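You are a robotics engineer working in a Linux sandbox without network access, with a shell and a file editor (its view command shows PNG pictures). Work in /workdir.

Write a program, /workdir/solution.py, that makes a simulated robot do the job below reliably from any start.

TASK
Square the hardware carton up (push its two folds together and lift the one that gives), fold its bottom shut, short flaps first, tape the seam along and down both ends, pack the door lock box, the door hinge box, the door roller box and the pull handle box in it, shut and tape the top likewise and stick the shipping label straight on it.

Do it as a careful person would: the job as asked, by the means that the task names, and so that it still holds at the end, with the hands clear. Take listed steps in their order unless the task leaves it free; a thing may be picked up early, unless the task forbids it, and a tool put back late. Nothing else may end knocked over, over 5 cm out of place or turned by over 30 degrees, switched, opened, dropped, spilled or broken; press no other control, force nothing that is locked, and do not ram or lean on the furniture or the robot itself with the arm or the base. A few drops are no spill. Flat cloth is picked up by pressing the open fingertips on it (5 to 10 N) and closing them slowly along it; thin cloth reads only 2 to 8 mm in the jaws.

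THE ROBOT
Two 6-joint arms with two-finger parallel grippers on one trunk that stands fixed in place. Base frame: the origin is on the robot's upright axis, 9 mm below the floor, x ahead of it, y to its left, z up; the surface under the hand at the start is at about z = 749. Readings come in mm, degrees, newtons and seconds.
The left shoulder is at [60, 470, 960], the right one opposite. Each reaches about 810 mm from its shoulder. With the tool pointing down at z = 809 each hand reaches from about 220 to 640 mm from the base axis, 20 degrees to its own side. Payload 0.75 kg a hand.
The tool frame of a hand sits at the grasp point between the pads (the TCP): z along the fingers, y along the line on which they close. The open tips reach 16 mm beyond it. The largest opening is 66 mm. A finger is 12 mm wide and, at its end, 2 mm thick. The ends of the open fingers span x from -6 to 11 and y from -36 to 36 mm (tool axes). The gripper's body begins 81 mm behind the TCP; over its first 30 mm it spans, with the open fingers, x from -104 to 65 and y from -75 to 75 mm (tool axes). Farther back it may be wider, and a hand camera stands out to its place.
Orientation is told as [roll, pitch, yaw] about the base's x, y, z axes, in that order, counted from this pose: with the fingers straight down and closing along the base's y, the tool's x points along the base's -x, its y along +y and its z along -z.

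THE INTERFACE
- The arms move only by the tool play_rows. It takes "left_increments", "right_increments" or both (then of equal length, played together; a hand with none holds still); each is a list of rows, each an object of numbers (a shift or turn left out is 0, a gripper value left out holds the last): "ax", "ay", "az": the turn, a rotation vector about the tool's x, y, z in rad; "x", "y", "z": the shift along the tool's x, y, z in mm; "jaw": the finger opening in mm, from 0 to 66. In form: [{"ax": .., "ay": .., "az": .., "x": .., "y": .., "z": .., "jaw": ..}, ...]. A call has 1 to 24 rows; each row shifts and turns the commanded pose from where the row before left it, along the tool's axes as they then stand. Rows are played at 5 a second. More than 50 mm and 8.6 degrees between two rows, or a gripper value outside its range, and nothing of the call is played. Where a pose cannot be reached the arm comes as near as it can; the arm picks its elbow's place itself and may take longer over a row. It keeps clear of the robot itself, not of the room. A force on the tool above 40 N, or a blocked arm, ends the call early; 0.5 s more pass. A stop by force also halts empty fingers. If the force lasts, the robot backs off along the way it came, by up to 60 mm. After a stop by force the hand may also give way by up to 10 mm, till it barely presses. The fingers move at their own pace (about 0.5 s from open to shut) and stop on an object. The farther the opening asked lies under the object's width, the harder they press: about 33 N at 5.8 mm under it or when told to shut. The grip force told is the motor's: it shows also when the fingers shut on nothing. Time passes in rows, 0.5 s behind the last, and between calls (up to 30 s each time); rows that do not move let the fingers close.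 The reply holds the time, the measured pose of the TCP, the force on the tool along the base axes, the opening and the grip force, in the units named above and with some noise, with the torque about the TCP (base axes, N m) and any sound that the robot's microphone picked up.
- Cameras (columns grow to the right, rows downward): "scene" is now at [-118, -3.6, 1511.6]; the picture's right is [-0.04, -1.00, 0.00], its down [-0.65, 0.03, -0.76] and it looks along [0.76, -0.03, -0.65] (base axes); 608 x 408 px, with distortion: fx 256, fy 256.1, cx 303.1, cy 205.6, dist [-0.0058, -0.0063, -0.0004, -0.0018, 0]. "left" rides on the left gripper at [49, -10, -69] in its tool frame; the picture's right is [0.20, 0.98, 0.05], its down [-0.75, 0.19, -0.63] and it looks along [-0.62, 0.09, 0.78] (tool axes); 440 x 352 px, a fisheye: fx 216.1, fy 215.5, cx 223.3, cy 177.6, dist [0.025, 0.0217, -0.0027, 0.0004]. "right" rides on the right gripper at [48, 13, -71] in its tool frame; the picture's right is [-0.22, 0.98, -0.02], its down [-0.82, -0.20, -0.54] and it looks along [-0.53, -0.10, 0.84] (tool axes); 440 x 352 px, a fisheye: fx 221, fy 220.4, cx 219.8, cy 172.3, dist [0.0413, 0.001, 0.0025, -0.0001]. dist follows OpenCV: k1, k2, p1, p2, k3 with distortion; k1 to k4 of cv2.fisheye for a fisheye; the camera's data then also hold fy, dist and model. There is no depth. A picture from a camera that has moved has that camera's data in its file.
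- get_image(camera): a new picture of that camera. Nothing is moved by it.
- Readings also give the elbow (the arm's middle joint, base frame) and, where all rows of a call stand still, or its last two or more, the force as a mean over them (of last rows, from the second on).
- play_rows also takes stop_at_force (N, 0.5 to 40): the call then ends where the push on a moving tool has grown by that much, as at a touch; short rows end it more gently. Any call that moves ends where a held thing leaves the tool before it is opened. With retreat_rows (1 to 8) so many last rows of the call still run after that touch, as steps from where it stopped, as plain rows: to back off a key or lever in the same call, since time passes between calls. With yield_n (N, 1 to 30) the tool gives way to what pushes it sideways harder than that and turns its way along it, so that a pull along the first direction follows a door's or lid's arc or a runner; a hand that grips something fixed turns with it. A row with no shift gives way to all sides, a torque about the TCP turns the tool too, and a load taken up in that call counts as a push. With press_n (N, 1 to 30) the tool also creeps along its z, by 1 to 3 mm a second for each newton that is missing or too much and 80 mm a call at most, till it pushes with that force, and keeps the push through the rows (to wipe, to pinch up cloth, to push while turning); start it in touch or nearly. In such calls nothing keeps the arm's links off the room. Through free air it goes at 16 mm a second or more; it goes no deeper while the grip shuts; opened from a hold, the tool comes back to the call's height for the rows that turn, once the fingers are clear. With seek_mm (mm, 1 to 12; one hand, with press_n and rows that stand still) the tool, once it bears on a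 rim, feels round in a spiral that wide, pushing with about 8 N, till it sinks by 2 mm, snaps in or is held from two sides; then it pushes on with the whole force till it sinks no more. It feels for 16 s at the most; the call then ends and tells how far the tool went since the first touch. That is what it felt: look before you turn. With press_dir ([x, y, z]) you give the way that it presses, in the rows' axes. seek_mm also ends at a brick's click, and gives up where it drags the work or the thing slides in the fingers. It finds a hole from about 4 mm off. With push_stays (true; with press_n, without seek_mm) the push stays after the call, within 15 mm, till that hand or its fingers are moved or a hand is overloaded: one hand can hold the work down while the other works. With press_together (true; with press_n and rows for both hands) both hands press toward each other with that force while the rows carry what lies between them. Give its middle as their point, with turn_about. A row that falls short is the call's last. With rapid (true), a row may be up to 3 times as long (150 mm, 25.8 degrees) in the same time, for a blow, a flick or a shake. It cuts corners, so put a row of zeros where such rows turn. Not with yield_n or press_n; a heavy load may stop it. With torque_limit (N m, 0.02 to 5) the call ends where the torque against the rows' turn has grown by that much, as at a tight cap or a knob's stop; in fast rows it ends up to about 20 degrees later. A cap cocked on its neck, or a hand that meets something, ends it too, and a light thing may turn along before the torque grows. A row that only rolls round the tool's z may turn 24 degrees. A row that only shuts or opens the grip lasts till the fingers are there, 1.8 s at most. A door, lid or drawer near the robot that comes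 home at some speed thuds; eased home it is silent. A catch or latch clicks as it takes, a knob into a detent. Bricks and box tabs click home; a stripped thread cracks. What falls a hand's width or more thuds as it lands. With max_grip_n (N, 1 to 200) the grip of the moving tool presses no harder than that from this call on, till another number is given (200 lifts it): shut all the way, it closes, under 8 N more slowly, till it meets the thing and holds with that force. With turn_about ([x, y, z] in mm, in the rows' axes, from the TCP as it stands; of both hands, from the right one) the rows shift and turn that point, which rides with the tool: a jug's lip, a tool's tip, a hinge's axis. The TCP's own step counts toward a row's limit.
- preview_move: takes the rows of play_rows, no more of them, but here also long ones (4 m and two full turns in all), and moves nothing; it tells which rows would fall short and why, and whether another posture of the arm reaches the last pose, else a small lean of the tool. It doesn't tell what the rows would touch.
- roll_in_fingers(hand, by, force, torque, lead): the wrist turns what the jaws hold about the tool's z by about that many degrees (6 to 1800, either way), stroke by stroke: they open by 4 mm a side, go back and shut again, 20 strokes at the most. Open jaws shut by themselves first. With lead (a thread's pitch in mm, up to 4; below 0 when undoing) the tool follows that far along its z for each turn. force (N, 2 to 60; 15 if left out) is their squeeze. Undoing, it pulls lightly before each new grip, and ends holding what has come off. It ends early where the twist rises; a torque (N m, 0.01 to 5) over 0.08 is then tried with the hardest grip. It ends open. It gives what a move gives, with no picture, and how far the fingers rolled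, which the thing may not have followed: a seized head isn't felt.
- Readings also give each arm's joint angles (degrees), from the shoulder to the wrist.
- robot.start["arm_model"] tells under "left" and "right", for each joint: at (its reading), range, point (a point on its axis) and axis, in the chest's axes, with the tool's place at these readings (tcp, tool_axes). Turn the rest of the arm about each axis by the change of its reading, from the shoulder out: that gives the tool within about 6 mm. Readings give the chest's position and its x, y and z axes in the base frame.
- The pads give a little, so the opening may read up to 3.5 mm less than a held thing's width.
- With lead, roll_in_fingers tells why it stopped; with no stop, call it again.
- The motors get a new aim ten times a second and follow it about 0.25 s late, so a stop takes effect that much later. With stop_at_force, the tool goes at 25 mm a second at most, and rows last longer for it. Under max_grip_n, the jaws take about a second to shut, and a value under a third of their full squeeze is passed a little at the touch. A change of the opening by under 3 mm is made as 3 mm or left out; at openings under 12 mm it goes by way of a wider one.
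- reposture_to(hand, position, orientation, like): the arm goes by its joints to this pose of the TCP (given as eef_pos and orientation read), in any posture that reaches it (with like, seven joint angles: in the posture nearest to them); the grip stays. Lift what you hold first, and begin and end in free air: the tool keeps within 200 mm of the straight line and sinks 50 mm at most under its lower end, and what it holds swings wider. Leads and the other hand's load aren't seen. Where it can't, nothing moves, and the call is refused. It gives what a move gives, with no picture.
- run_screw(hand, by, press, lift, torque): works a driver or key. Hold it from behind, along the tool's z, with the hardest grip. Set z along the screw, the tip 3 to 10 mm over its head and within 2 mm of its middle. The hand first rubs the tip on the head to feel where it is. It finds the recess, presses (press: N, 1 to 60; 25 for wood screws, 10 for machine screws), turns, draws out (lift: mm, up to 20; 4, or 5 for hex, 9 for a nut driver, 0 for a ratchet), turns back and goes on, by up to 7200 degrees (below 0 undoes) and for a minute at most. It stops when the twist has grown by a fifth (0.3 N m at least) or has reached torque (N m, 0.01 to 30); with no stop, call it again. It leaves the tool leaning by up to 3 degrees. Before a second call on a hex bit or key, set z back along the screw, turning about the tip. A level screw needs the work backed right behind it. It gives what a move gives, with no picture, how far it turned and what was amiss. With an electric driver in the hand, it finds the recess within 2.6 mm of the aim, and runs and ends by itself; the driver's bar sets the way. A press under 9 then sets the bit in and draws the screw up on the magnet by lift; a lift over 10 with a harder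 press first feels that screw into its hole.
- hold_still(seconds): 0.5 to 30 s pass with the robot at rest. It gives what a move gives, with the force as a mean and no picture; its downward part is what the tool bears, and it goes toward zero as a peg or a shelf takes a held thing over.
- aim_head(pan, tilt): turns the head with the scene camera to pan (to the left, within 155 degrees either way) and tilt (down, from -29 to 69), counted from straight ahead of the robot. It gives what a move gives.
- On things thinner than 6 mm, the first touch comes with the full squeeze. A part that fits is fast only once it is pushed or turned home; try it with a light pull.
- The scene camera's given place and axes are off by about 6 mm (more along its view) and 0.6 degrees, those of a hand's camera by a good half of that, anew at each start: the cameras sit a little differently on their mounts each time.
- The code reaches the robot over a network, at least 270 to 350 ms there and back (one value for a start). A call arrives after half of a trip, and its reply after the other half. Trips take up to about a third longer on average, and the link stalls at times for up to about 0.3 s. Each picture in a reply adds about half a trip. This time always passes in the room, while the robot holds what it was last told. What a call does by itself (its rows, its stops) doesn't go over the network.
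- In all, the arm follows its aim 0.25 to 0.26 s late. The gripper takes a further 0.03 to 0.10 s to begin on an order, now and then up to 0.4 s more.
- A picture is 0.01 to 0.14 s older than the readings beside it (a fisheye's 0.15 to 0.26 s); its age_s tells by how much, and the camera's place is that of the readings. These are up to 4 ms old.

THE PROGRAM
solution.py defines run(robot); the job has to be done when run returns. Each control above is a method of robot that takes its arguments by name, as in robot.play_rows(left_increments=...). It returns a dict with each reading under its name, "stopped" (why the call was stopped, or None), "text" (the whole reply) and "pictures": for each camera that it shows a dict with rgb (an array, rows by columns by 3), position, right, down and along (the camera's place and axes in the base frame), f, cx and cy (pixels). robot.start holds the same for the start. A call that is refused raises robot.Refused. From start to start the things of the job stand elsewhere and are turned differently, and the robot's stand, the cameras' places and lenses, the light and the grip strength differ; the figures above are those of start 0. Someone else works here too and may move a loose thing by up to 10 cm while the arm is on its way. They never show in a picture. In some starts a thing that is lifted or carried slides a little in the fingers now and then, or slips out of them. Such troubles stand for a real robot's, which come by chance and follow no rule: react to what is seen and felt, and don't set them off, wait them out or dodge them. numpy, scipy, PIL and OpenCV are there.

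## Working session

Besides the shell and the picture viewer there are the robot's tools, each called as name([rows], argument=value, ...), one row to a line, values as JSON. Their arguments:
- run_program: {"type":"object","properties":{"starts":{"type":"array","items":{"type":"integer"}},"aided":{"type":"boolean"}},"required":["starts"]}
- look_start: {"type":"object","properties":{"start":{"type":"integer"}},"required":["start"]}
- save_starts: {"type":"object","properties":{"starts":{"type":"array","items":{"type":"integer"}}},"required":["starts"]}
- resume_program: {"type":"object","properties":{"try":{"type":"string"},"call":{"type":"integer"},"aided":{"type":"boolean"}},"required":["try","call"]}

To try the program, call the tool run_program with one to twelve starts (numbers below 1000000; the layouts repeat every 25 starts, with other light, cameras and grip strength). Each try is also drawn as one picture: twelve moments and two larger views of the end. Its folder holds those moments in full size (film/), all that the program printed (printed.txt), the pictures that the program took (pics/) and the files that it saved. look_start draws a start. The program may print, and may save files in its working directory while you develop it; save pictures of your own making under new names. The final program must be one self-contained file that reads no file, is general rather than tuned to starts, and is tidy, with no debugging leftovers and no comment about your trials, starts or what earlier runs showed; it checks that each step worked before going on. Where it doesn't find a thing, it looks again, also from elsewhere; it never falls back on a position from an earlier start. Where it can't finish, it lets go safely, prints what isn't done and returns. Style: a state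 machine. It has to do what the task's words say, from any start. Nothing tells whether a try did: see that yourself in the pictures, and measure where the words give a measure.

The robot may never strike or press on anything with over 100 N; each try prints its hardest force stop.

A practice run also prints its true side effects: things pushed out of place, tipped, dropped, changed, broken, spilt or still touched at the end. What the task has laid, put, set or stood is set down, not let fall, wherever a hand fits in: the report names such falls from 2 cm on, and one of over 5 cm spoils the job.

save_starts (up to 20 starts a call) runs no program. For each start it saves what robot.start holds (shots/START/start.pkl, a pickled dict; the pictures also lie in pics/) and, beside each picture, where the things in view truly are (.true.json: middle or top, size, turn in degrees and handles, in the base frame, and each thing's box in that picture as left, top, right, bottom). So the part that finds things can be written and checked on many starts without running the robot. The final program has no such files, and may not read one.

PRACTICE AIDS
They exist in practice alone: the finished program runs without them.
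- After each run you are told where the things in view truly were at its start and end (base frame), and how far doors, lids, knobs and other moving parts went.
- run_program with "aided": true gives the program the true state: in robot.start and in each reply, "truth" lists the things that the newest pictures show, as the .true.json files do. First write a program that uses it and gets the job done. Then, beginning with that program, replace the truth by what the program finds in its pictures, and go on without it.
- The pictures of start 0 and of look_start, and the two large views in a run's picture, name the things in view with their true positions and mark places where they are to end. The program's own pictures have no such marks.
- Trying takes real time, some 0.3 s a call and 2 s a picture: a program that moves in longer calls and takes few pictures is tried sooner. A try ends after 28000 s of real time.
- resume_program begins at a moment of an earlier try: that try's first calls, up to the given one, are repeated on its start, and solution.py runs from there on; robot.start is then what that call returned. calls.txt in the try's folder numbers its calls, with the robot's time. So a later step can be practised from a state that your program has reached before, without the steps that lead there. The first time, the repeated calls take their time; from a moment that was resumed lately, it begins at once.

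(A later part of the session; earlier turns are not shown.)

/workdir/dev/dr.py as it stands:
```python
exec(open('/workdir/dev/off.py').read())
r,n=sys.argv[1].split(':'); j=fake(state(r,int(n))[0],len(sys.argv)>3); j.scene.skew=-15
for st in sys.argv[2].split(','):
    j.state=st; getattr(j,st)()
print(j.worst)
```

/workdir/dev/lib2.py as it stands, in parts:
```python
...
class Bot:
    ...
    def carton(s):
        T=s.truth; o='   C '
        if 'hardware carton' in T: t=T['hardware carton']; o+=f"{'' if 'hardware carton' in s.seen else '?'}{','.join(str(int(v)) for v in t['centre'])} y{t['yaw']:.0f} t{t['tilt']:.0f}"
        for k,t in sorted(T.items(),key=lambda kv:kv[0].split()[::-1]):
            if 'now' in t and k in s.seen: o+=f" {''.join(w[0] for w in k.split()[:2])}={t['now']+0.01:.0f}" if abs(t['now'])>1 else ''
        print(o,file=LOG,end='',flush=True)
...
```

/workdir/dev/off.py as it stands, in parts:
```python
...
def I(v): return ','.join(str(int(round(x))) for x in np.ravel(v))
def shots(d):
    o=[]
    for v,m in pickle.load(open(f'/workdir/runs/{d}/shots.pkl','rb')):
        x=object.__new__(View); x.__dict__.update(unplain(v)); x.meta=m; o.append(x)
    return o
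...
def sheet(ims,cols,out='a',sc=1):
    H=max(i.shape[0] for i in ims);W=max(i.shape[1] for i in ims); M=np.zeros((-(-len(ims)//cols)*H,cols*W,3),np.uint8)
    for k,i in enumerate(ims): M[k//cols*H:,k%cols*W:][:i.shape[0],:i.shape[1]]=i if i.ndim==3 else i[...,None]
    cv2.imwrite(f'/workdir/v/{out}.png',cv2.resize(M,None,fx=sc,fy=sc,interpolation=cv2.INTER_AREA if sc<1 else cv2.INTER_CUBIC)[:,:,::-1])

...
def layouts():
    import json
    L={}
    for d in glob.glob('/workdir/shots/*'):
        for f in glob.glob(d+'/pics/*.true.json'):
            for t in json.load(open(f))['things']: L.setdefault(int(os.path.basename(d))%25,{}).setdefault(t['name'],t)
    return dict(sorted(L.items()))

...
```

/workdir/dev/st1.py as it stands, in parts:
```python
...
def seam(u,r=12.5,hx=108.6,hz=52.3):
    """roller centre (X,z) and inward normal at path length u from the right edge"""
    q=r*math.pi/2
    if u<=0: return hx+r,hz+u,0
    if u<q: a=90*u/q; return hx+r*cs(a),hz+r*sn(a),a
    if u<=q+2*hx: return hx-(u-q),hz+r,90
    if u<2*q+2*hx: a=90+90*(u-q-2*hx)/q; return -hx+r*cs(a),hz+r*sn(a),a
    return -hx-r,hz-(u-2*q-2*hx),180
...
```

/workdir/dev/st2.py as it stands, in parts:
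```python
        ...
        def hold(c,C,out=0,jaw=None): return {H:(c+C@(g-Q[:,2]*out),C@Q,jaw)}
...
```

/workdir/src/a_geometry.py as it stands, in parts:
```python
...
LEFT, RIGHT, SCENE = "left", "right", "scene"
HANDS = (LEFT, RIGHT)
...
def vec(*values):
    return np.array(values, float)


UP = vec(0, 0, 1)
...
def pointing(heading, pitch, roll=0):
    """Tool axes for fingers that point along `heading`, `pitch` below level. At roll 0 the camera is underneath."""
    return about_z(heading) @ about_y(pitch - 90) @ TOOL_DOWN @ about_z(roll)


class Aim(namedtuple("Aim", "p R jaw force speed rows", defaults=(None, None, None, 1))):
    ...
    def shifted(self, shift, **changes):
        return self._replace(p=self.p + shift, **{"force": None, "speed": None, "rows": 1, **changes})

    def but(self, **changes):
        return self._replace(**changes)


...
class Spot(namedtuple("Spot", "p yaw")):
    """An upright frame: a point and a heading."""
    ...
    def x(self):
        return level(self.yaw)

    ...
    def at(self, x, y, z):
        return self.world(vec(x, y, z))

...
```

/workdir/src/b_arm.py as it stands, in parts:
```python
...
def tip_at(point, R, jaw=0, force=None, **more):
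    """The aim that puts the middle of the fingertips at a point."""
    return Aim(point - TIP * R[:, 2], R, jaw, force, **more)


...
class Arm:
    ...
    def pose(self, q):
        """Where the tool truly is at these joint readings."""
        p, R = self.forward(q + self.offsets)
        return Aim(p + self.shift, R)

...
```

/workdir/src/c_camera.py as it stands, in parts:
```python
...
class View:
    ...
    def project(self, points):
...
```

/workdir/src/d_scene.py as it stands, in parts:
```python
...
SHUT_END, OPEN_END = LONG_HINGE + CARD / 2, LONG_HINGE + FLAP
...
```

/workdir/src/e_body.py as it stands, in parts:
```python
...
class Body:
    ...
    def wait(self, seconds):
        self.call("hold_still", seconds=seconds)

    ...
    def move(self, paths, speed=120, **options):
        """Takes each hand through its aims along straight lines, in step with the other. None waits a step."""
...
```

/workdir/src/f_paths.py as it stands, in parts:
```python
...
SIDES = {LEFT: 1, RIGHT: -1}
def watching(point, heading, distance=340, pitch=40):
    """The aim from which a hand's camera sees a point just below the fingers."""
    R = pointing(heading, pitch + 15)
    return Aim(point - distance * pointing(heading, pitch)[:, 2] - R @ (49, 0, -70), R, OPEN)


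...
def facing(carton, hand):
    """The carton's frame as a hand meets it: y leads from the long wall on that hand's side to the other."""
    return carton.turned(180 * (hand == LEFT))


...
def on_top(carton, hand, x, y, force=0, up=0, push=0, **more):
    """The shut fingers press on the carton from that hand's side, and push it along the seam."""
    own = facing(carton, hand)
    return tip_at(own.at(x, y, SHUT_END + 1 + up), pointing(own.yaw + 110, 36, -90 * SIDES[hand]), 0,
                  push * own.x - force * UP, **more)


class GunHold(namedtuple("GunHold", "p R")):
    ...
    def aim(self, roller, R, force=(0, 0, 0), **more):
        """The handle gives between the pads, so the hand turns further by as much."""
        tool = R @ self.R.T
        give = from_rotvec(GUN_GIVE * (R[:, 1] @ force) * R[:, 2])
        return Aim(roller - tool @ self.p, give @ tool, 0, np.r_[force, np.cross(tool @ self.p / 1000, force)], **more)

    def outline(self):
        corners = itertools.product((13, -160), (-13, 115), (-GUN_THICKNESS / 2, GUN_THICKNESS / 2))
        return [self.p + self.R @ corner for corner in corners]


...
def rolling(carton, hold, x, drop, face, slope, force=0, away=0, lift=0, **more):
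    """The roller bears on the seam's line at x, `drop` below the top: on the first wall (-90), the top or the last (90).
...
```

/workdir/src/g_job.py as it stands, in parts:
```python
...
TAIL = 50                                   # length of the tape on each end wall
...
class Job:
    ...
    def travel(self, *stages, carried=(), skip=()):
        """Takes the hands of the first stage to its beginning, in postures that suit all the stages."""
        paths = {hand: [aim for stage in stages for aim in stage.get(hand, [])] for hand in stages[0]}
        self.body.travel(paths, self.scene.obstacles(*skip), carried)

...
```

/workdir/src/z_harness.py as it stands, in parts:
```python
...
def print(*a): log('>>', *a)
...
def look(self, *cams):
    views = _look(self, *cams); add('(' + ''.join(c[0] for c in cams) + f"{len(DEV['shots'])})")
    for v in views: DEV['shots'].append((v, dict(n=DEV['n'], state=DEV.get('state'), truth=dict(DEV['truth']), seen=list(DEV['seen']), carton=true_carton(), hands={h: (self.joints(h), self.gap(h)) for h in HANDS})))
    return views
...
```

resume_program(try="081_start5", call=267, aided=true)

```text
start 5: the program ran to its end; ended at 618 s after 19 calls; force stops 0; side effects: hp carton front top is still touched; hp gun is still touched; picture: runs/085_start5/film.png
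truly, at the start (base frame, mm): door lock box middle [633.0, 101.0, 768.0], turned -165.0 degrees; hardware carton inside top [397.0, 149.0, 828.0], turned -115.0 degrees; door hinge box middle [649.0, 233.0, 765.0], turned -65.0 degrees; door roller box middle [395.0, 355.0, 769.0], turned 97.0 degrees; pull handle box middle [326.0, 415.0, 764.0], turned 83.0 degrees; shipping label middle [549.0, -227.0, 825.0], turned -107.0 degrees; hardware carton back wall middle [373.0, -6.0, 761.0], turned to 178.0 degrees (shut 90.0, open 0.0); hardware carton back top flap middle [454.0, -43.0, 761.0], turned to 0.0 degrees (shut 90.0, open 0.0); hardware carton back bottom flap middle [293.0, 32.0, 761.0], turned to 0.0 degrees (shut 90.0, open 0.0); hardware carton left bottom flap middle [373.0, 193.0, 758.0], turned to 0.0 degrees (shut 90.0, open 0.0); hardware carton front bottom flap middle [357.0, 168.0, 752.0], turned to 0.0 degrees (shut 90.0, open 0.0); hardware carton left wall middle [450.0, 157.0, 758.0], turned to 2.0 degrees (shut 90.0, open 0.0); hardware carton front top flap middle [517.0, 92.0, 752.0], turned to 0.0 degrees (shut 90.0, open 0.0); hardware carton left top flap middle [527.0, 121.0, 758.0], turned to 0.0 degrees (shut 90.0, open 0.0); label feeder middle [574.0, -235.0, 787.0], turned -107.0 degrees; red tape gun middle [476.0, -419.0, 779.0], turned -27.0 degrees
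truly, at the end (base frame, mm): hardware carton middle [340.0, -63.0, 802.0], turned 140.0 degrees; pull handle box middle [394.0, 37.0, 806.0], turned 138.0 degrees; shipping label middle [549.0, -227.0, 825.0], turned -107.0 degrees; hardware carton front top flap middle [365.0, -34.0, 853.0], turned to 90.3 degrees (shut 90.0, open 0.0); hardware carton back top flap middle [414.0, 25.0, 853.0], turned to 90.1 degrees (shut 90.0, open 0.0); hardware carton right top flap middle [337.0, 40.0, 849.0], turned to 90.0 degrees (shut 90.0, open 0.0); red tape gun middle [432.0, -41.0, 1017.0], turned -38.0 degrees; hardware carton back wall middle [439.0, 54.0, 802.0], turned to 90.2 degrees (shut 90.0, open 0.0); hardware carton right wall middle [308.0, 65.0, 802.0], turned to 89.8 degrees (shut 90.0, open 0.0); hardware carton left wall middle [471.0, -73.0, 802.0], turned to 89.8 degrees (shut 90.0, open 0.0); label feeder middle [574.0, -235.0, 787.0], turned -107.0 degrees; leaflet middle [807.0, -36.0, 883.0], turned -90.0 degrees
truly, parts that move: hardware carton back wall turns from 90 (shut) to 0 (open) degrees: 178 at the start, 90.2 to 178 on the way, 90.2 at the end; hardware carton back top flap turns from 90 (shut) to 0 (open) degrees: 0 at the start, 0 to 90.2 on the way, 90.1 at the end; hardware carton back bottom flap turns from 90 (shut) to 0 (open) degrees: 0 at the start, 0 to 0 on the way, 0 at the end; hardware carton left bottom flap turns from 90 (shut) to 0 (open) degrees: 0 at the start, 0 to 0 on the way, 0 at the end; hardware carton front bottom flap turns from 90 (shut) to 0 (open) degrees: 0 at the start, 0 to 0 on the way, 0 at the end; hardware carton left wall turns from 90 (shut) to 0 (open) degrees: 2 at the start, 2 to 89.8 on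 the way, 89.8 at the end; hardware carton front top flap turns from 90 (shut) to 0 (open) degrees: 0 at the start, 0 to 90.3 on the way, 90.3 at the end; hardware carton left top flap turns from 90 (shut) to 0 (open) degrees: 0 at the start, 0 to 90.2 on the way, 90 at the end
```

```bash
cd /workdir && cat runs/085_start5/log.txt | cut -c1-200
```

```text
 #268 |r 486,-64,1085 e0,5,-5 f11,13,-1 g21.6  C 391,-7,802 y140 w90 bt=89 ft=90 lt=90 rt=90  G145,37,126 a49 R139,7,99  (slr0)
 #272 |r 516,-90,1005 e2,1,2 g21.6  G147,37,126 a49 R142,3,16
 #273 |l 366,-7,856 e0,-2,3 f-12,11,20 |r 504,-80,1002 e0,2,-4 g22.1  <<heard: rip>>  G148,24,128 a48 R121,2,14
 #274 |r 500,-75,1032 e2,3,-1 g22.1  <<heard: rip>>  G147,25,130 a48 R121,9,42
 #275 |r 486,-60,1055 e-3,9,2 g21.8  <<heard: rip>>  G147,32,127 a48 R112,11,66
 #276 |r 469,-48,1057 e2,3,2 f9,10,-2 g21.6  G147,32,129 a48 R106,8,68
 #277 |r 463,-44,1055 e3,1,3 g21.6  G146,35,128 a48 R97,7,67
 #278 |l 367,-8,856 e0,-3,3 f-1,4,19 |r 421,-13,1052 e3,-2,2 g21.6  <<heard: rip, rip>>  C 391,-7,802 y140 w90 bt=90 ft=90 lt=90 rt=90  G147,33,127 a48 R55,0,65  (slr3)
 #282 |l 365,-5,856 e-2,0,-11 f8,-10,-14  C 390,-4,802 y140 w90 bt=90 ft=90 lt=90 rt=90  [handle 394,37,806 y138 t3]  G147,33,127 a48 R54,1,65  (slr6)
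 == end t=614 cpu=1
```

```bash
cd /workdir && cat runs/083_start5/log.txt | cut -c1-200; tail -12 runs/083_start5/solution.py | cut -c1-250; ./sv 085 3,4,5,6,7,8 3 1
```

```text
 #268 |l 366,-7,857 e-1,-2,4  C 391,-7,802 y140 w90 bt=88 ft=90 lt=90 rt=90  G147,31,127 a48 z812
 #269 |l 367,-7,876 e0,-3,4  C 391,-7,802 y140 w90 bt=73 ft=74 lt=89 rt=89  G147,31,127 a48 z812  (sl0)
 #272 |l 363,-5,895 e-3,0,-2  C 391,-7,802 y140 w90 bt=56 ft=60 lt=88 rt=88  G147,31,127 a48 z812  C 391,-7,802 y140 w90 lb=90 bt=56 ft=60 lt=88 rt=88  (sl2)
 #275 |l 363,-5,914 e-3,0,-3  C 391,-7,802 y140 w90 lb=90 bt=52 ft=53 lt=87 rt=87  G147,31,127 a48 z812  (l4)
 #277 |l 363,-5,915 e-3,0,-3  G147,31,127 a48 z812  (l5)
 == end t=600 cpu=0
    c, R, a = true_carton() or (add('STALE'), DEV['carton'])[1]; self.carton = Spot(c, wrap(heading_of(R[:, 0]) + 90, 180) - 90); self.skew = wrap(heading_of(R[:, 0] * cos(a) + R[:, 2] * sin(a)) - self.carton.yaw - 90, 180); return self.carton
Scene.survey, Scene.find_box, Scene.find_flat, Scene.find_gun, Scene.find_label, Scene.find_tube, Scene.find_carton = _survey, _box, _flat, _gun, _label, _tube, _carton
def _hold(self, views, t, hold):
    r, G = true_gun(DEV['job'].body); return GunHold(t.R.T @ (r - t.p), t.R.T @ G)
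Scene.find_hold = _hold
def extra(job):
    body,scene=job.body,job.scene; c=scene.carton; p=body.aim(LEFT)
    body.move({LEFT:[p.but(rows=2)]})
    for u in (20,45):
        body.move({LEFT:[p.shifted(u*UP)]},40); body.look(SCENE,LEFT)
    body.move({LEFT:[p.shifted(65*UP)]},40); body.look(LEFT)
    body.move({LEFT:[p.shifted(65*UP,jaw=15,rows=5)]}); body.look(LEFT)
```

View /workdir/v/a.png

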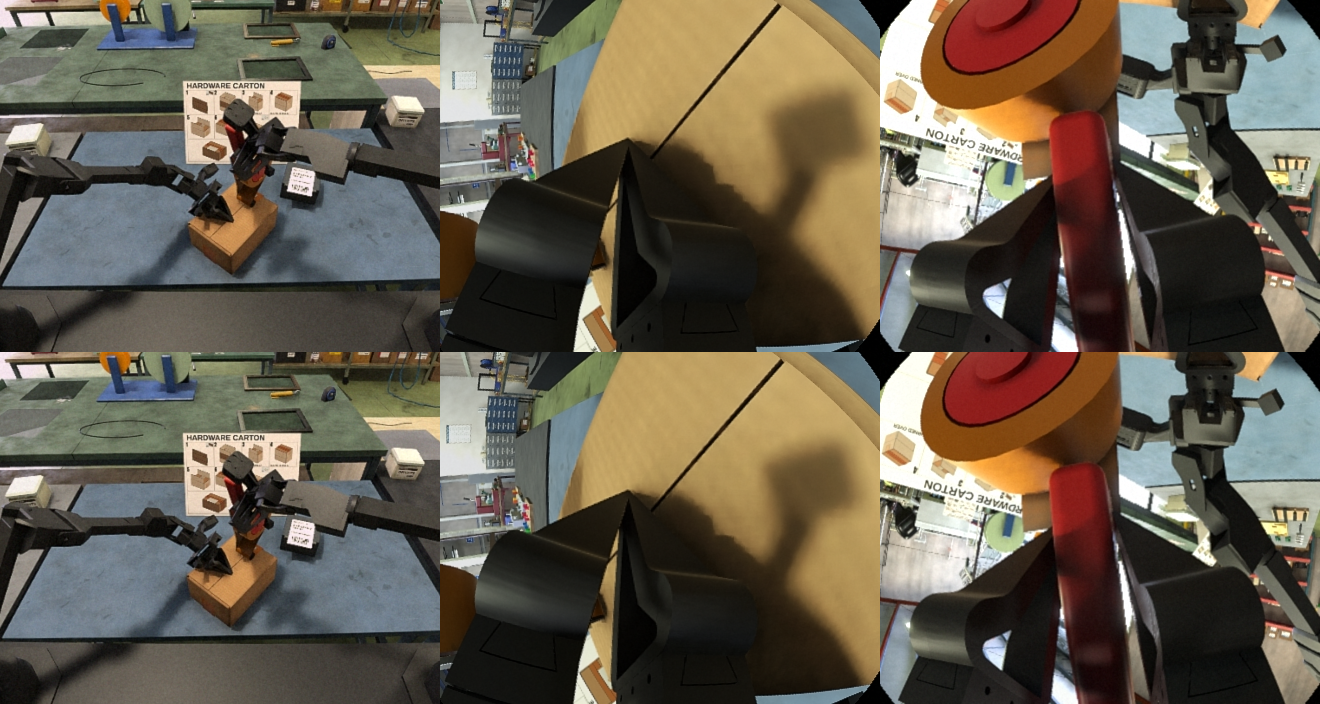

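```bash
cd /workdir && tail -3 runs/085_start5/calls.txt | cut -c1-100; cat > dev/x.py <<'E'
def extra(job):
    body,scene=job.body,job.scene; c=scene.carton; p=body.aim(LEFT).shifted(-7*UP)
    body.move({LEFT: [p.but(rows=3)]},60)
    body.move({LEFT: [p.but(jaw=14,rows=6)]},60); body.look(LEFT)
    body.move({LEFT: [p.shifted(7*UP,jaw=14,rows=4)]},60); body.look(LEFT)
    body.wait(3)
    body.move({LEFT: [p.shifted(7*UP,jaw=30,rows=4)]},60); body.look(LEFT)
E
./mk resume=085_start5:-1 extra=truth,x away
```

```text
284 614.3 s get_image
285 614.8 s get_image
286 618.0 s aim_head
```

resume_program(try="085_start5", call=285, aided=true)

```text
start 5: the program ran to its end; ended at 630 s after 9 calls; force stops 0; side effects: hp carton front top is still touched; hp gun is still touched; picture: runs/086_start5/film.png
truly, at the start (base frame, mm): door lock box middle [633.0, 101.0, 768.0], turned -165.0 degrees; hardware carton inside top [397.0, 149.0, 828.0], turned -115.0 degrees; door hinge box middle [649.0, 233.0, 765.0], turned -65.0 degrees; door roller box middle [395.0, 355.0, 769.0], turned 97.0 degrees; pull handle box middle [326.0, 415.0, 764.0], turned 83.0 degrees; shipping label middle [549.0, -227.0, 825.0], turned -107.0 degrees; hardware carton back wall middle [373.0, -6.0, 761.0], turned to 178.0 degrees (shut 90.0, open 0.0); hardware carton back top flap middle [454.0, -43.0, 761.0], turned to 0.0 degrees (shut 90.0, open 0.0); hardware carton back bottom flap middle [293.0, 32.0, 761.0], turned to 0.0 degrees (shut 90.0, open 0.0); hardware carton left bottom flap middle [373.0, 193.0, 758.0], turned to 0.0 degrees (shut 90.0, open 0.0); hardware carton front bottom flap middle [357.0, 168.0, 752.0], turned to 0.0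 degrees (shut 90.0, open 0.0); hardware carton left wall middle [450.0, 157.0, 758.0], turned to 2.0 degrees (shut 90.0, open 0.0); hardware carton front top flap middle [517.0, 92.0, 752.0], turned to 0.0 degrees (shut 90.0, open 0.0); hardware carton left top flap middle [527.0, 121.0, 758.0], turned to 0.0 degrees (shut 90.0, open 0.0); label feeder middle [574.0, -235.0, 787.0], turned -107.0 degrees; red tape gun middle [476.0, -419.0, 779.0], turned -27.0 degrees
truly, at the end (base frame, mm): hardware carton middle [339.0, -61.0, 802.0], turned 140.0 degrees; pull handle box middle [393.0, 39.0, 806.0], turned 138.0 degrees; shipping label middle [549.0, -227.0, 825.0], turned -107.0 degrees; hardware carton front top flap middle [363.0, -32.0, 853.0], turned to 90.3 degrees (shut 90.0, open 0.0); hardware carton right top flap middle [336.0, 42.0, 849.0], turned to 90.0 degrees (shut 90.0, open 0.0); hardware carton back top flap middle [413.0, 27.0, 853.0], turned to 90.1 degrees (shut 90.0, open 0.0); red tape gun middle [431.0, -40.0, 1017.0], turned -38.0 degrees; hardware carton right wall middle [307.0, 67.0, 802.0], turned to 89.8 degrees (shut 90.0, open 0.0); hardware carton back wall middle [438.0, 56.0, 802.0], turned to 90.2 degrees (shut 90.0, open 0.0); hardware carton left wall middle [470.0, -72.0, 802.0], turned to 89.8 degrees (shut 90.0, open 0.0); label feeder middle [574.0, -235.0, 787.0], turned -107.0 degrees; leaflet middle [807.0, -36.0, 883.0], turned -90.0 degrees
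truly, parts that move: hardware carton back wall turns from 90 (shut) to 0 (open) degrees: 178 at the start, 90.2 to 178 on the way, 90.2 at the end; hardware carton back top flap turns from 90 (shut) to 0 (open) degrees: 0 at the start, 0 to 90.2 on the way, 90.1 at the end; hardware carton back bottom flap turns from 90 (shut) to 0 (open) degrees: 0 at the start, 0 to 0 on the way, 0 at the end; hardware carton left bottom flap turns from 90 (shut) to 0 (open) degrees: 0 at the start, 0 to 0 on the way, 0 at the end; hardware carton front bottom flap turns from 90 (shut) to 0 (open) degrees: 0 at the start, 0 to 0 on the way, 0 at the end; hardware carton left wall turns from 90 (shut) to 0 (open) degrees: 2 at the start, 2 to 89.8 on the way, 89.8 at the end; hardware carton front top flap turns from 90 (shut) to 0 (open) degrees: 0 at the start, 0 to 90.3 on the way, 90.3 at the end; hardware carton left top flap turns from 90 (shut) to 0 (open) degrees: 0 at the start, 0 to 90.2 on the way, 90 at the end
```

```bash
cd /workdir && cat runs/086_start5/log.txt | cut -c1-200; ./sv 086 0,1,2 3 1
```

```text
 #0 |l 365,-5,856 e-2,0,-4  C 390,-4,802 y140 w90 bt=90 ft=90 lt=90 rt=90  G146,33,128 a48 R53,1,65
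 #1 |l 364,-8,862 e-3,-3,2  G148,32,127 a49 R55,-1,65  (l0)
 #3 |l 363,-7,863 e-4,-2,-5  C 388,-3,802 y140 w90 bt=90 ft=90 lt=90 rt=90  G147,33,127 a48 R54,0,65  (l1)  C 389,-3,802 y140 w90 bt=90 ft=90 lt=90 rt=90
 #6 |l 361,-10,870 e-5,-5,2  C 388,-3,802 y140 w90 bt=90 ft=90 lt=90 rt=90  G147,33,127 a48 R54,0,65  (l2)
 == end t=627 cpu=0
```

View /workdir/v/a.png

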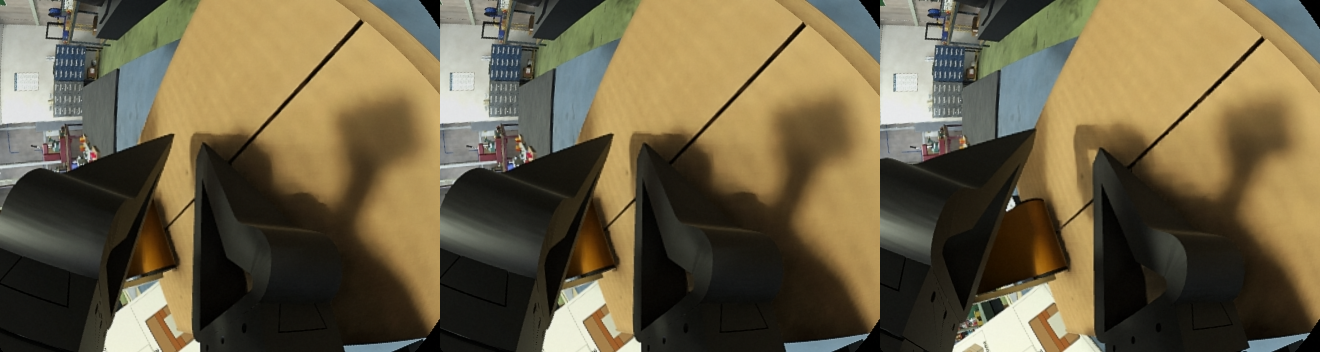

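```bash
cd /workdir && cat > dev/x.py <<'E'
def extra(job):
    body,scene=job.body,job.scene; carton=scene.carton; edge=108.6; p=body.aim(LEFT); T=40
    body.move({LEFT:[p.but(rows=2),p.shifted(45*UP)]},40)
    p=p.shifted(3*UP)
    body.move({LEFT:[p,p.but(force=-6*UP,rows=4)]},30)
    def roll(*w,**h): return rolling(carton,job.hold,*w,**h)
    def st(): return [roll(-edge, -50, -90, 20, away=25), roll(-edge, T, -90, 8, away=20, speed=80), roll(-edge, T, -90, 6),
                     roll(-edge, T-4, -90, 6, 3, rows=4), roll(-edge, 8, -90, 8, 3, lift=2),
                     roll(-edge, -12, -90, 12, 1, lift=3), roll(6 - edge, -3, 0, 15, lift=2, rows=3),
                     roll(16 - edge, 0, 0, 15, rows=2), roll(22 - edge, 0, 0, 15, 5, rows=2), roll(-55, 0, 0, 20, 7)]
    job.travel({RIGHT: st()}, carried=job.hold.outline(), skip=["gun"])
    job.hold = scene.find_hold(body.look(SCENE, *HANDS), body.pose(RIGHT), job.hold); f=st()
    body.move({RIGHT: f[:2]})
    body.move({RIGHT: f[2:4], LEFT: [None, p.but(force=2 * carton.x - 7 * UP)]}, 30)
    body.move({RIGHT: f[4:8]}, 30)
    body.move({RIGHT: f[8:], LEFT: [None, p.but(force=-7 * UP)]}, 30)
    body.move({LEFT: [p.but(rows=2), p.shifted(15 * UP)]},60); body.look(SCENE,*HANDS)
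E
./mk resume=081_start5:267 extra=truth,x away
```

```text
(no output)
```

resume_program(try="081_start5", call=267, aided=true)

```text
start 5: the program ran to its end; ended at 619 s after 15 calls; force stops 0; side effects: hp gun is still touched; hp carton back top is still touched; hp carton front top is still touched; picture: runs/087_start5/film.png
truly, at the start (base frame, mm): door lock box middle [633.0, 101.0, 768.0], turned -165.0 degrees; hardware carton inside top [397.0, 149.0, 828.0], turned -115.0 degrees; door hinge box middle [649.0, 233.0, 765.0], turned -65.0 degrees; door roller box middle [395.0, 355.0, 769.0], turned 97.0 degrees; pull handle box middle [326.0, 415.0, 764.0], turned 83.0 degrees; shipping label middle [549.0, -227.0, 825.0], turned -107.0 degrees; hardware carton back wall middle [373.0, -6.0, 761.0], turned to 178.0 degrees (shut 90.0, open 0.0); hardware carton back top flap middle [454.0, -43.0, 761.0], turned to 0.0 degrees (shut 90.0, open 0.0); hardware carton back bottom flap middle [293.0, 32.0, 761.0], turned to 0.0 degrees (shut 90.0, open 0.0); hardware carton left bottom flap middle [373.0, 193.0, 758.0], turned to 0.0 degrees (shut 90.0, open 0.0); hardware carton front bottom flap middle [357.0, 168.0, 752.0], turned to 0.0 degrees (shut 90.0, open 0.0); hardware carton left wall middle [450.0, 157.0, 758.0], turned to 2.0 degrees (shut 90.0, open 0.0); hardware carton front top flap middle [517.0, 92.0, 752.0], turned to 0.0 degrees (shut 90.0, open 0.0); hardware carton left top flap middle [527.0, 121.0, 758.0], turned to 0.0 degrees (shut 90.0, open 0.0); label feeder middle [574.0, -235.0, 787.0], turned -107.0 degrees; red tape gun middle [476.0, -419.0, 779.0], turned -27.0 degrees
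truly, at the end (base frame, mm): hardware carton middle [337.0, -61.0, 802.0], turned 140.0 degrees; door roller box middle [346.0, -16.0, 805.0], turned 138.0 degrees; pull handle box middle [392.0, 39.0, 806.0], turned 138.0 degrees; shipping label middle [549.0, -227.0, 825.0], turned -107.0 degrees; hardware carton front top flap middle [361.0, -33.0, 863.0], turned to 74.9 degrees (shut 90.0, open 0.0); hardware carton back top flap middle [413.0, 28.0, 863.0], turned to 74.2 degrees (shut 90.0, open 0.0); hardware carton right top flap middle [335.0, 42.0, 850.0], turned to 88.7 degrees (shut 90.0, open 0.0); red tape gun middle [455.0, -65.0, 1010.0], turned -42.0 degrees; hardware carton left top flap middle [439.0, -47.0, 850.0], turned to 88.7 degrees (shut 90.0, open 0.0); hardware carton right wall middle [306.0, 67.0, 802.0], turned to 89.9 degrees (shut 90.0, open 0.0); hardware carton back wall middle [437.0, 56.0, 802.0], turned to 90.1 degrees (shut 90.0, open 0.0); hardware carton back bottom flap middle [412.0, 27.0, 752.0], turned to 90.0 degrees (shut 90.0, open 0.0); hardware carton left bottom flap middle [439.0, -47.0, 755.0], turned to 89.7 degrees (shut 90.0, open 0.0); label feeder middle [574.0, -235.0, 787.0], turned -107.0 degrees; leaflet middle [807.0, -36.0, 883.0], turned -90.0 degrees
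truly, parts that move: hardware carton back wall turns from 90 (shut) to 0 (open) degrees: 178 at the start, 90.1 to 178 on the way, 90.1 at the end; hardware carton back top flap turns from 90 (shut) to 0 (open) degrees: 0 at the start, 0 to 88.7 on the way, 74.2 at the end; hardware carton back bottom flap turns from 90 (shut) to 0 (open) degrees: 0 at the start, 0 to 90 on the way, 90 at the end; hardware carton left bottom flap turns from 90 (shut) to 0 (open) degrees: 0 at the start, 0 to 89.7 on the way, 89.7 at the end; hardware carton front bottom flap turns from 90 (shut) to 0 (open) degrees: 0 at the start, 0 to 0 on the way, 0 at the end; hardware carton left wall turns from 90 (shut) to 0 (open) degrees: 2 at the start, 2 to 89.9 on the way, 89.9 at the end; hardware carton front top flap turns from 90 (shut) to 0 (open) degrees: 0 at the start, 0 to 90.3 on the way, 74.9 at the end; hardware carton left top flap turns from 90 (shut) to 0 (open) degrees: 0 at the start, 0 to 90.2 on the way, 88.7 at the end
```

```bash
cd /workdir && cat runs/087_start5/log.txt | cut -c1-200
```

```text
 #268 |l 364,-6,895 e-2,-1,-2  C 391,-7,802 y140 w90 bt=56 ft=60 lt=88 rt=88  G147,31,127 a48 z812
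 #269 |l 362,-13,865 e-5,-8,9 f4,-4,15  C 391,-7,802 y140 w90 bt=81 ft=81 lt=89 rt=89  G146,32,128 a48 z812
 #270 |r 485,-65,1085 e-1,5,-5 f10,10,-2 g21.6  C 391,-7,802 y140 w90 bt=81 ft=82 lt=89 rt=89  G146,36,126 a48 R140,7,99  C 391,-7,802 y140 w90 bt=81 ft=82 rt=89  (slr0)
 #274 |r 517,-92,1002 e3,0,2 g21.6  C 391,-7,802 y140 w90 bt=81 ft=82 lt=89 rt=89  G146,36,127 a48 R146,3,14
 #275 |l 362,-12,865 e-5,-7,9 f-5,0,18 |r 503,-80,1000 e0,2,-3 g22.1  <<heard: rip>>  G147,25,130 a48 R121,1,11
 #276 |r 470,-53,1053 e11,-6,0 g21.6  <<heard: rip>>  G147,32,128 a48 R114,2,65
 #277 |l 362,-13,865 e-5,-8,9 f3,-4,16 |r 443,-35,1039 e25,-23,-11 f1,-14,-4 g23.1  G146,12,134 a46 R114,-6,58
 #278 |l 359,-10,874 e-7,-5,4  C 387,-2,802 y139 w90 bt=74 ft=75 lt=89 rt=89  G147,12,134 a47 R113,-6,59  [roller 346,-16,805 y138 t5]  [handle 392,39,806 y138 t3]  (slr3)
 == end t=615 cpu=0
```

```bash
cd /workdir && python3 - <<'E'
s=open('dev/x.py').read()
s=s.replace("""    p=p.shifted(3*UP)
    body.move({LEFT:[p,p.but(force=-6*UP,rows=4)]},30)
""","""    own=facing(carton,LEFT); p=tip_at(own.at(22,16,SHUT_END+1),pointing(own.yaw+108,22,-90))
    body.move({LEFT:[p.shifted(40*UP),p.but(force=-10*UP),p.but(force=-14*UP,rows=4)]},30)
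""").replace("7 * UP","14 * UP")
open('dev/x.py','w').write(s)
E
./mk resume=081_start5:267 extra=truth,x away
```

```text
(no output)
```

resume_program(try="081_start5", call=267, aided=true)

```text
start 5: the program ran to its end; ended at 620 s after 15 calls; force stops 0; side effects: hp gun is still touched; picture: runs/088_start5/film.png
truly, at the start (base frame, mm): door lock box middle [633.0, 101.0, 768.0], turned -165.0 degrees; hardware carton inside top [397.0, 149.0, 828.0], turned -115.0 degrees; door hinge box middle [649.0, 233.0, 765.0], turned -65.0 degrees; door roller box middle [395.0, 355.0, 769.0], turned 97.0 degrees; pull handle box middle [326.0, 415.0, 764.0], turned 83.0 degrees; shipping label middle [549.0, -227.0, 825.0], turned -107.0 degrees; hardware carton back wall middle [373.0, -6.0, 761.0], turned to 178.0 degrees (shut 90.0, open 0.0); hardware carton back top flap middle [454.0, -43.0, 761.0], turned to 0.0 degrees (shut 90.0, open 0.0); hardware carton back bottom flap middle [293.0, 32.0, 761.0], turned to 0.0 degrees (shut 90.0, open 0.0); hardware carton left bottom flap middle [373.0, 193.0, 758.0], turned to 0.0 degrees (shut 90.0, open 0.0); hardware carton front bottom flap middle [357.0, 168.0, 752.0], turned to 0.0 degrees (shut 90.0, open 0.0); hardware carton left wall middle [450.0, 157.0, 758.0], turned to 2.0 degrees (shut 90.0, open 0.0); hardware carton front top flap middle [517.0, 92.0, 752.0], turned to 0.0 degrees (shut 90.0, open 0.0); hardware carton left top flap middle [527.0, 121.0, 758.0], turned to 0.0 degrees (shut 90.0, open 0.0); label feeder middle [574.0, -235.0, 787.0], turned -107.0 degrees; red tape gun middle [476.0, -419.0, 779.0], turned -27.0 degrees
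truly, at the end (base frame, mm): hardware carton middle [342.0, -66.0, 802.0], turned 140.0 degrees; pull handle box middle [395.0, 34.0, 806.0], turned 138.0 degrees; shipping label middle [549.0, -227.0, 825.0], turned -107.0 degrees; hardware carton right top flap middle [338.0, 37.0, 849.0], turned to 90.0 degrees (shut 90.0, open 0.0); hardware carton back top flap middle [416.0, 23.0, 853.0], turned to 90.3 degrees (shut 90.0, open 0.0); hardware carton front top flap middle [366.0, -37.0, 853.0], turned to 90.3 degrees (shut 90.0, open 0.0); red tape gun middle [436.0, -44.0, 1017.0], turned -40.0 degrees; hardware carton left top flap middle [444.0, -51.0, 849.0], turned to 90.0 degrees (shut 90.0, open 0.0); hardware carton back wall middle [440.0, 52.0, 802.0], turned to 90.1 degrees (shut 90.0, open 0.0); hardware carton right wall middle [309.0, 61.0, 802.0], turned to 89.9 degrees (shut 90.0, open 0.0); hardware carton left wall middle [473.0, -75.0, 802.0], turned to 89.9 degrees (shut 90.0, open 0.0); label feeder middle [574.0, -235.0, 787.0], turned -107.0 degrees; leaflet middle [807.0, -36.0, 883.0], turned -90.0 degrees
truly, parts that move: hardware carton back wall turns from 90 (shut) to 0 (open) degrees: 178 at the start, 90.1 to 178 on the way, 90.1 at the end; hardware carton back top flap turns from 90 (shut) to 0 (open) degrees: 0 at the start, 0 to 90.3 on the way, 90.3 at the end; hardware carton back bottom flap turns from 90 (shut) to 0 (open) degrees: 0 at the start, 0 to 0 on the way, 0 at the end; hardware carton left bottom flap turns from 90 (shut) to 0 (open) degrees: 0 at the start, 0 to 0 on the way, 0 at the end; hardware carton front bottom flap turns from 90 (shut) to 0 (open) degrees: 0 at the start, 0 to 0 on the way, 0 at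 the end; hardware carton left wall turns from 90 (shut) to 0 (open) degrees: 2 at the start, 2 to 89.9 on the way, 89.9 at the end; hardware carton front top flap turns from 90 (shut) to 0 (open) degrees: 0 at the start, 0 to 90.3 on the way, 90.3 at the end; hardware carton left top flap turns from 90 (shut) to 0 (open) degrees: 0 at the start, 0 to 90.2 on the way, 90 at the end
```

```bash
cd /workdir && cat runs/088_start5/log.txt | cut -c1-200
```

```text
 #268 |l 365,-5,896  C 391,-7,802 y140 w90 bt=55 ft=59 lt=88 rt=88  G147,31,127 a48 z812
 #269 |l 368,-3,857 e4,3,1 f-10,11,24  C 391,-7,802 y140 w90 bt=90 ft=90 lt=90 rt=90  G146,32,128 a48 z812
 #270 |r 485,-65,1084 e-1,5,-6 f9,9,-2 g21.6  G145,36,126 a48 R139,6,98  C 391,-7,802 y140 w90 bt=90 ft=90 rt=90  (slr0)
 #274 |r 518,-91,1002 e3,0,2 g21.6  C 391,-7,802 y140 w90 bt=90 ft=90 lt=90 rt=90  G146,36,126 a48 R145,5,14
 #275 |l 369,-3,857 e4,3,1 f-14,12,25 |r 503,-79,999 e-1,3,-4 g22.1  <<heard: rip>>  G148,26,129 a48 R121,2,10
 #276 |r 462,-44,1053 e2,2,1 g21.6  <<heard: rip>>  G145,33,129 a48 R99,7,65
 #277 |l 369,-3,857 e5,2,1 f0,4,22 |r 422,-14,1051 e4,-3,2 g21.6  <<heard: rip, rip, rip>>  G146,34,127 a48 R57,0,65
 #278 |l 366,-1,867 e2,4,-3 f9,-6,-6  G146,32,128 a48 R59,2,65  (slr3)
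 == end t=615 cpu=0
```

```bash
cd /workdir && ./ed f <<'E'
np.interp(angle, (0, 50, 90), (12, 22, 31))
=>
np.interp(angle, (0, 50), (12, 22))
====
pointing(own.yaw + 110, 36, -90 * SIDES[hand])
=>
pointing(own.yaw + 110, 24, -90 * SIDES[hand])
====
    """The shut fingers press on the carton from that hand's side, and push it along the seam."""
=>
    """The shut fingers lie flat on the carton, from that hand's side, and push it along the seam."""
E
./ed g <<'E'
                     roll(-edge, TAIL, -90, 6, 3, rows=4), roll
=>
                     roll(-edge, TAIL - 9, -90, 6, 3, rows=4), roll
====
        body.move({RIGHT: cut}, 70)
=>
        for aim in cut:
            body.move({RIGHT: [aim]}, 70)
            body.look(SCENE)
====
        body.move({LEFT: [pressing.but(rows=2), pressing.shifted(15 * UP), on_top(carton, LEFT, 0, -55, up=15),
=>
        body.move({LEFT: [pressing.but(rows=2), pressing.shifted(20 * UP), on_top(carton, LEFT, 0, -55, up=20),
E
python3 dev/dr.py 081_start5:236 fold_long_flaps,take_gun,tape; ./mk resume=081_start5:236 extra=truth away until=stick_label
python3 - <<'E'
exec(open('dev/off.py').read())
for k,L in layouts().items():
    t=L.get('shipping label'); f=L.get('label feeder')
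    if t: print(k,I(t['centre']),round(t['yaw']+90),I(Spot(vec(*t['centre']),t['yaw']+90).at(-57,0,0)[:2]),end=' | ')
print(t,f)
E
```

```text
{'fold_long_flaps': [23, 10, 66], 'take_gun': [20, 10, 85], 'tape': [12, 9, 78]}
0 465,-204,824 12 409,-216 | 1 521,-309,821 -19 467,-290 | 2 567,-304,815 -1 510,-303 | 3 601,-153,820 -10 545,-143 | 4 566,-314,823 20 512,-333 | 5 549,-227,825 -17 494,-210 | 6 609,-394,824 -3 552,-391 | 7 639,-331,825 2 582,-333 | 8 563,-188,820 -33 515,-157 | 9 374,-277,808 -16 319,-261 | 10 454,-318,807 29 404,-346 | 11 590,-266,819 25 538,-290 | 12 497,-287,811 22 444,-308 | 13 586,-340,824 4 529,-344 | 14 582,-216,821 6 525,-222 | 15 640,-219,815 -9 584,-210 | 16 459,-271,810 3 402,-274 | 17 539,-192,812 -4 482,-188 | 18 587,-270,806 7 530,-277 | 19 565,-292,819 -34 518,-260 | {'name': 'shipping label', 'centre': [565.0, -292.0, 819.0], 'size': [76.0, 114.0, 0.0], 'yaw': -124.0, 'tilt': 0, 'foot_top_z': [819.0, 820.0], 'box': [357, 100, 394, 131]} None
```

resume_program(try="081_start5", call=236, aided=true)

```text
start 5: the program ran to its end; ended at 661 s after 65 calls; force stops 0; side effects: none; picture: runs/089_start5/film.png
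truly, at the start (base frame, mm): door lock box middle [633.0, 101.0, 768.0], turned -165.0 degrees; hardware carton inside top [397.0, 149.0, 828.0], turned -115.0 degrees; door hinge box middle [649.0, 233.0, 765.0], turned -65.0 degrees; door roller box middle [395.0, 355.0, 769.0], turned 97.0 degrees; pull handle box middle [326.0, 415.0, 764.0], turned 83.0 degrees; shipping label middle [549.0, -227.0, 825.0], turned -107.0 degrees; hardware carton back wall middle [373.0, -6.0, 761.0], turned to 178.0 degrees (shut 90.0, open 0.0); hardware carton back top flap middle [454.0, -43.0, 761.0], turned to 0.0 degrees (shut 90.0, open 0.0); hardware carton back bottom flap middle [293.0, 32.0, 761.0], turned to 0.0 degrees (shut 90.0, open 0.0); hardware carton left bottom flap middle [373.0, 193.0, 758.0], turned to 0.0 degrees (shut 90.0, open 0.0); hardware carton front bottom flap middle [357.0, 168.0, 752.0], turned to 0.0 degrees (shut 90.0, open 0.0); hardware carton left wall middle [450.0, 157.0, 758.0], turned to 2.0 degrees (shut 90.0, open 0.0); hardware carton front top flap middle [517.0, 92.0, 752.0], turned to 0.0 degrees (shut 90.0, open 0.0); hardware carton left top flap middle [527.0, 121.0, 758.0], turned to 0.0 degrees (shut 90.0, open 0.0); label feeder middle [574.0, -235.0, 787.0], turned -107.0 degrees; red tape gun middle [476.0, -419.0, 779.0], turned -27.0 degrees
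truly, at the end (base frame, mm): hardware carton middle [347.0, -63.0, 802.0], turned 142.0 degrees; shipping label middle [549.0, -227.0, 825.0], turned -107.0 degrees; hardware carton right top flap middle [340.0, 40.0, 849.0], turned to 90.0 degrees (shut 90.0, open 0.0); hardware carton front top flap middle [371.0, -33.0, 853.0], turned to 90.3 degrees (shut 90.0, open 0.0); hardware carton right wall middle [310.0, 63.0, 802.0], turned to 90.0 degrees (shut 90.0, open 0.0); hardware carton back top flap middle [418.0, 28.0, 853.0], turned to 90.3 degrees (shut 90.0, open 0.0); label feeder middle [574.0, -235.0, 787.0], turned -107.0 degrees; hardware carton left top flap middle [449.0, -44.0, 849.0], turned to 90.0 degrees (shut 90.0, open 0.0); hardware carton left wall middle [479.0, -68.0, 802.0], turned to 90.0 degrees (shut 90.0, open 0.0); hardware carton back wall middle [442.0, 58.0, 802.0], turned to 90.0 degrees (shut 90.0, open 0.0); red tape gun middle [484.0, -427.0, 779.0], turned -29.0 degrees; leaflet middle [807.0, -36.0, 883.0], turned -90.0 degrees
truly, parts that move: hardware carton back wall turns from 90 (shut) to 0 (open) degrees: 178 at the start, 90 to 178 on the way, 90 at the end; hardware carton back top flap turns from 90 (shut) to 0 (open) degrees: 0 at the start, -27.8 to 90.3 on the way, 90.3 at the end; hardware carton back bottom flap turns from 90 (shut) to 0 (open) degrees: 0 at the start, 0 to 90.2 on the way, 90 at the end; hardware carton left bottom flap turns from 90 (shut) to 0 (open) degrees: 0 at the start, 0 to 89.9 on the way, 89.7 at the end; hardware carton front bottom flap turns from 90 (shut) to 0 (open) degrees: 0 at the start, 0 to 90.2 on the way, 90 at the end; hardware carton left wall turns from 90 (shut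) to 0 (open) degrees: 2 at the start, 2 to 90 on the way, 90 at the end; hardware carton front top flap turns from 90 (shut) to 0 (open) degrees: 0 at the start, -29.5 to 90.3 on the way, 90.3 at the end; hardware carton left top flap turns from 90 (shut) to 0 (open) degrees: 0 at the start, 0 to 136.9 on the way, 90 at the end
```

```bash
cd /workdir && ./lg 089 '==' 200
```

```text
--- 089_start5
 == fold_long_flaps @236 t=513
 #237 |r 291,-139,977 C 385,0,802 y141 w88 bt=-28 ft=-29 lt=82 rt=98 (sr0)
 #240 |r 303,-106,920 e1,-2,-4
 #241 |r 329,-71,911 e0,0,-3 C 391,6,802 y144 w88 bt=-28 ft=-8 lt=82 rt=98 [lock 388,54,775 y144 t3] [hinge 350,-1,772 y-36 t5] [roller 354,-9,805 y145 t5] [handle 392,51,806 y145 t3]
 #242 |r 318,-86,925 e1,0,-3
 #243 |r 351,-100,949 e0,0,-4
 #244 |r 395,-13,916 e0,5,7 C 393,6,802 y145 w90 bt=-28 ft=36 lt=85 rt=98
 #245 |l 282,84,967 |r 415,-4,855 e4,-3,0 f-5,-9,23 C 394,-1,802 y142 w90 bt=-28 ft=90 lt=90 rt=90 [lock 392,43,775 y139 t3] [hinge 349,-8,772 y-40 t5] [roller 353,-16,805 y140 t5] [handle 396,40
 #246 |r 389,-38,854 f-7,-10,19
 #247 |l 287,141,978 (sl2)
 #250 |l 477,108,924 e1,5,0 f-16,6,0 C 394,-2,802 y142 w90 bt=-28 ft=90 lt=90 rt=90
 #251 |l 448,72,916 f-14,6,0 C 394,-2,802 y142 w90 bt=3 ft=90 lt=90 rt=90
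 #252 |l 459,87,928 f-15,7,0
 #253 |l 427,99,953
 #254 |l 382,15,907 e-3,-1,-2 C 394,-2,802 y142 w90 bt=48 ft=90 lt=90 rt=90
 #255 |l 371,2,857 e1,2,2 f-13,14,22 C 394,-2,802 y142 w90 bt=90 ft=90 lt=90 rt=90
 #256 |l 370,1,857 f-12,12,23 |r 371,-91,922 e0,-1,-4
 #257 |r 295,-140,978 C 394,-2,802 y142 w90 bt=90 ft=90 lt=90 rt=90 (sr4)
 == take_gun @259 t=570
 #260 |r 434,-418,874 (sr6)
 #263 |r 433,-419,854
 #264 |r 431,-420,762 e-2,-3,-4 g22.1 G187,30,-2 a90 z779
 #265 |r 500,-454,908 e-2,0,-4 g22.1 G149,31,127 a49 z773
 #266 |r 501,-454,909 e-1,0,-3 f-12,1,-2 g21.6 G150,33,126 a49 z773
 #267 |r 503,-454,947 e1,0,-4 g21.6 G150,32,126 a49 z812
 == tape @267 t=590
 #268 |r 491,-56,1085 e0,5,-4 f11,12,0 g21.6 G149,37,126 a49 R140,6,97 (slr8)
 #272 |r 523,-80,996 e2,1,3 g21.6 C 394,-2,802 y142 w90 bt=90 ft=90 lt=90 rt=90 G149,38,126 a49 R141,7,5
 #273 |l 372,0,857 e3,1,2 f-6,8,22 |r 509,-70,995 e0,2,-7 g22.1 <<heard: rip>> G150,25,129 a48 R121,3,4
 #274 |r 467,-35,1056 g21.6 <<heard: rip>> G149,33,128 a48 R97,9,66
 #275 |l 373,0,857 e3,0,2 f-8,10,22 |r 424,-6,1054 e3,-3,1 g21.6 <<heard: rip, rip>> G148,34,128 a48 R53,3,65
 #276 |l 430,42,857 f-12,8,17 G149,32,128 a48 R55,3,65
 #277 |r 277,109,1033 e3,-2,4 f-1,-14,-1 g21.6 <<heard: rip, rip, rip, rip>> G149,32,127 a48 R-73,4,65
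 #278 |r 234,140,1019 e-4,0,-4 f0,-19,-6 g21.6 <<heard: rip>> G148,32,127 a48 R-116,0,57
 #279 |l 430,42,856 f-2,3,17 |r 221,154,1006 e6,-3,4 f0,-14,-1 g21.6 G149,36,126 a48 R-115,1,58
 #280 |r 198,169,978 e-7,4,30 g22.1 G154,25,122 a50 R-114,3,58
 #281 |r 230,144,1015 e-13,7,40 f-7,15,13 g22.6 G156,22,118 a52 R-115,4,58 (s11)
 #283 |r 244,137,976 e5,-2,-8 f1,20,-6 g21.8 <<heard: snap>> G155,40,117 a52 R-149,-9,-5 (s12)
 #285 |r 303,92,1064 e0,2,-6 f3,13,-3 g21.8 G156,38,117 a52 R-166,-8,78 (s13)
 #287 |r 346,59,1117 e3,1,-5 g21.8 G156,39,118 a52 R-144,-5,139 (s14)
 #289 |l 435,54,913 G156,38,118 a52 R-144,-6,140
 == put_gun_back @289 t=636
 #290 |r 508,-457,984 e2,-3,-1 g21.6 G152,34,126 a49 z850
 #291 |r 504,-458,949 e1,-3,-2 g21.6 G151,34,126 a49 z814
 #292 |r 503,-458,911 e1,-3,0 g21.6 G153,34,125 a50 z779
 #293 |r 432,-421,765 e-1,-3,-1 g21.8 G190,31,1 a90 z779
 #294 |r 433,-417,874 (sr15)
 == check_tape @296 t=652
 #297 |l 295,-2,965 e86,-135,27 dq41 |r 473,-215,923 e-4,-21,-12 <<left hand out of reach, approached as far as the arm can: row 9 (row 9: the arm can't take that pose from this posture; short by 28.
 == stick_label @300 t=656
 == end t=656 cpu=1
```

```bash
cd /workdir && python3 - <<'E'
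exec(open('dev/off.py').read())
V=shots('089_start5')
def crop(v,p,r):
    u,w=v.project(p).astype(int); return cv2.resize(v.rgb[max(0,w-r):w+r,max(0,u-r):u+r],(330,330),interpolation=cv2.INTER_CUBIC)
c=vec(394,-2,820)
sheet([crop(V[i],c,62) for i in (11,12,14,17)],4)
E
```

```text
(no output)
```

View /workdir/v/a.png

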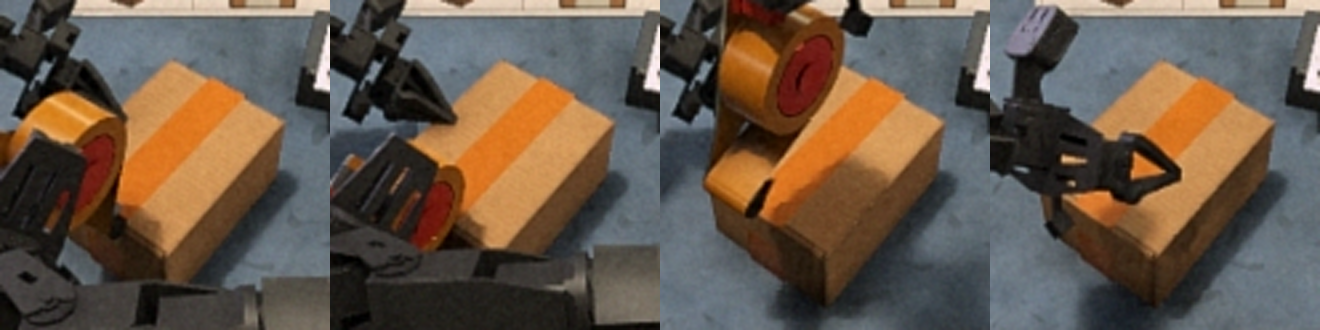

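```bash
cd /workdir && ./ed g <<'E'
            rest = [roll(edge - 4, 0, 0, 44, 4), roll(edge, 0, 45, 47, 3, rows=3), roll(edge, 0, 90, 49, 1.5, lift=-2, rows=3),
                    roll(edge, 10, 90, 51, 2.5), roll(edge, TAIL - 6, 90, 54, 2.5)]
=>
            rest = [roll(edge - 4, 0, 0, 44, 4), roll(edge, 0, 45, 47, 2, rows=3),
                    roll(edge, 10, 90, 51, 2.5, rows=3), roll(edge, TAIL - 6, 90, 54, 2.5)]
====
        body.move({RIGHT: rest[1:3], LEFT: [None, on_top(carton, LEFT, 0, -55, 14, push=2)]}, 30)
        body.move({RIGHT: rest[3:]}, 30)
=>
        body.move({RIGHT: rest[1:2], LEFT: [on_top(carton, LEFT, 0, -55, 14, push=2)]}, 30)
        for away in (4, 9, 15):
            body.move({RIGHT: [roll(edge, 0, 70, 49, away=away, rows=2), roll(edge, 9, 90, 51, away=away, lift=-1, rows=3)]}, 30)
            if body.pose(RIGHT).p[2] - body.aim(RIGHT).p[2] < 7:
                break
        body.move({RIGHT: rest[2:3]}, 30)
        body.move({RIGHT: rest[3:]}, 30)
====
        self.travel({LEFT: [watching(carton.at(-100, 0, 30), carton.yaw, 260, 30)], RIGHT: [watching(carton.at(100, 0, 30), carton.yaw + 130, 260, 30)]})
=>
        self.travel({LEFT: [watching(carton.at(-100, 0, 30), carton.yaw - 15, 240, 35)], RIGHT: [watching(carton.at(100, 0, 30), carton.yaw + 130, 260, 30)]})
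E
./mk resume=089_start5:267 extra=truth away until=stick_label
```

```text
(no output)
```

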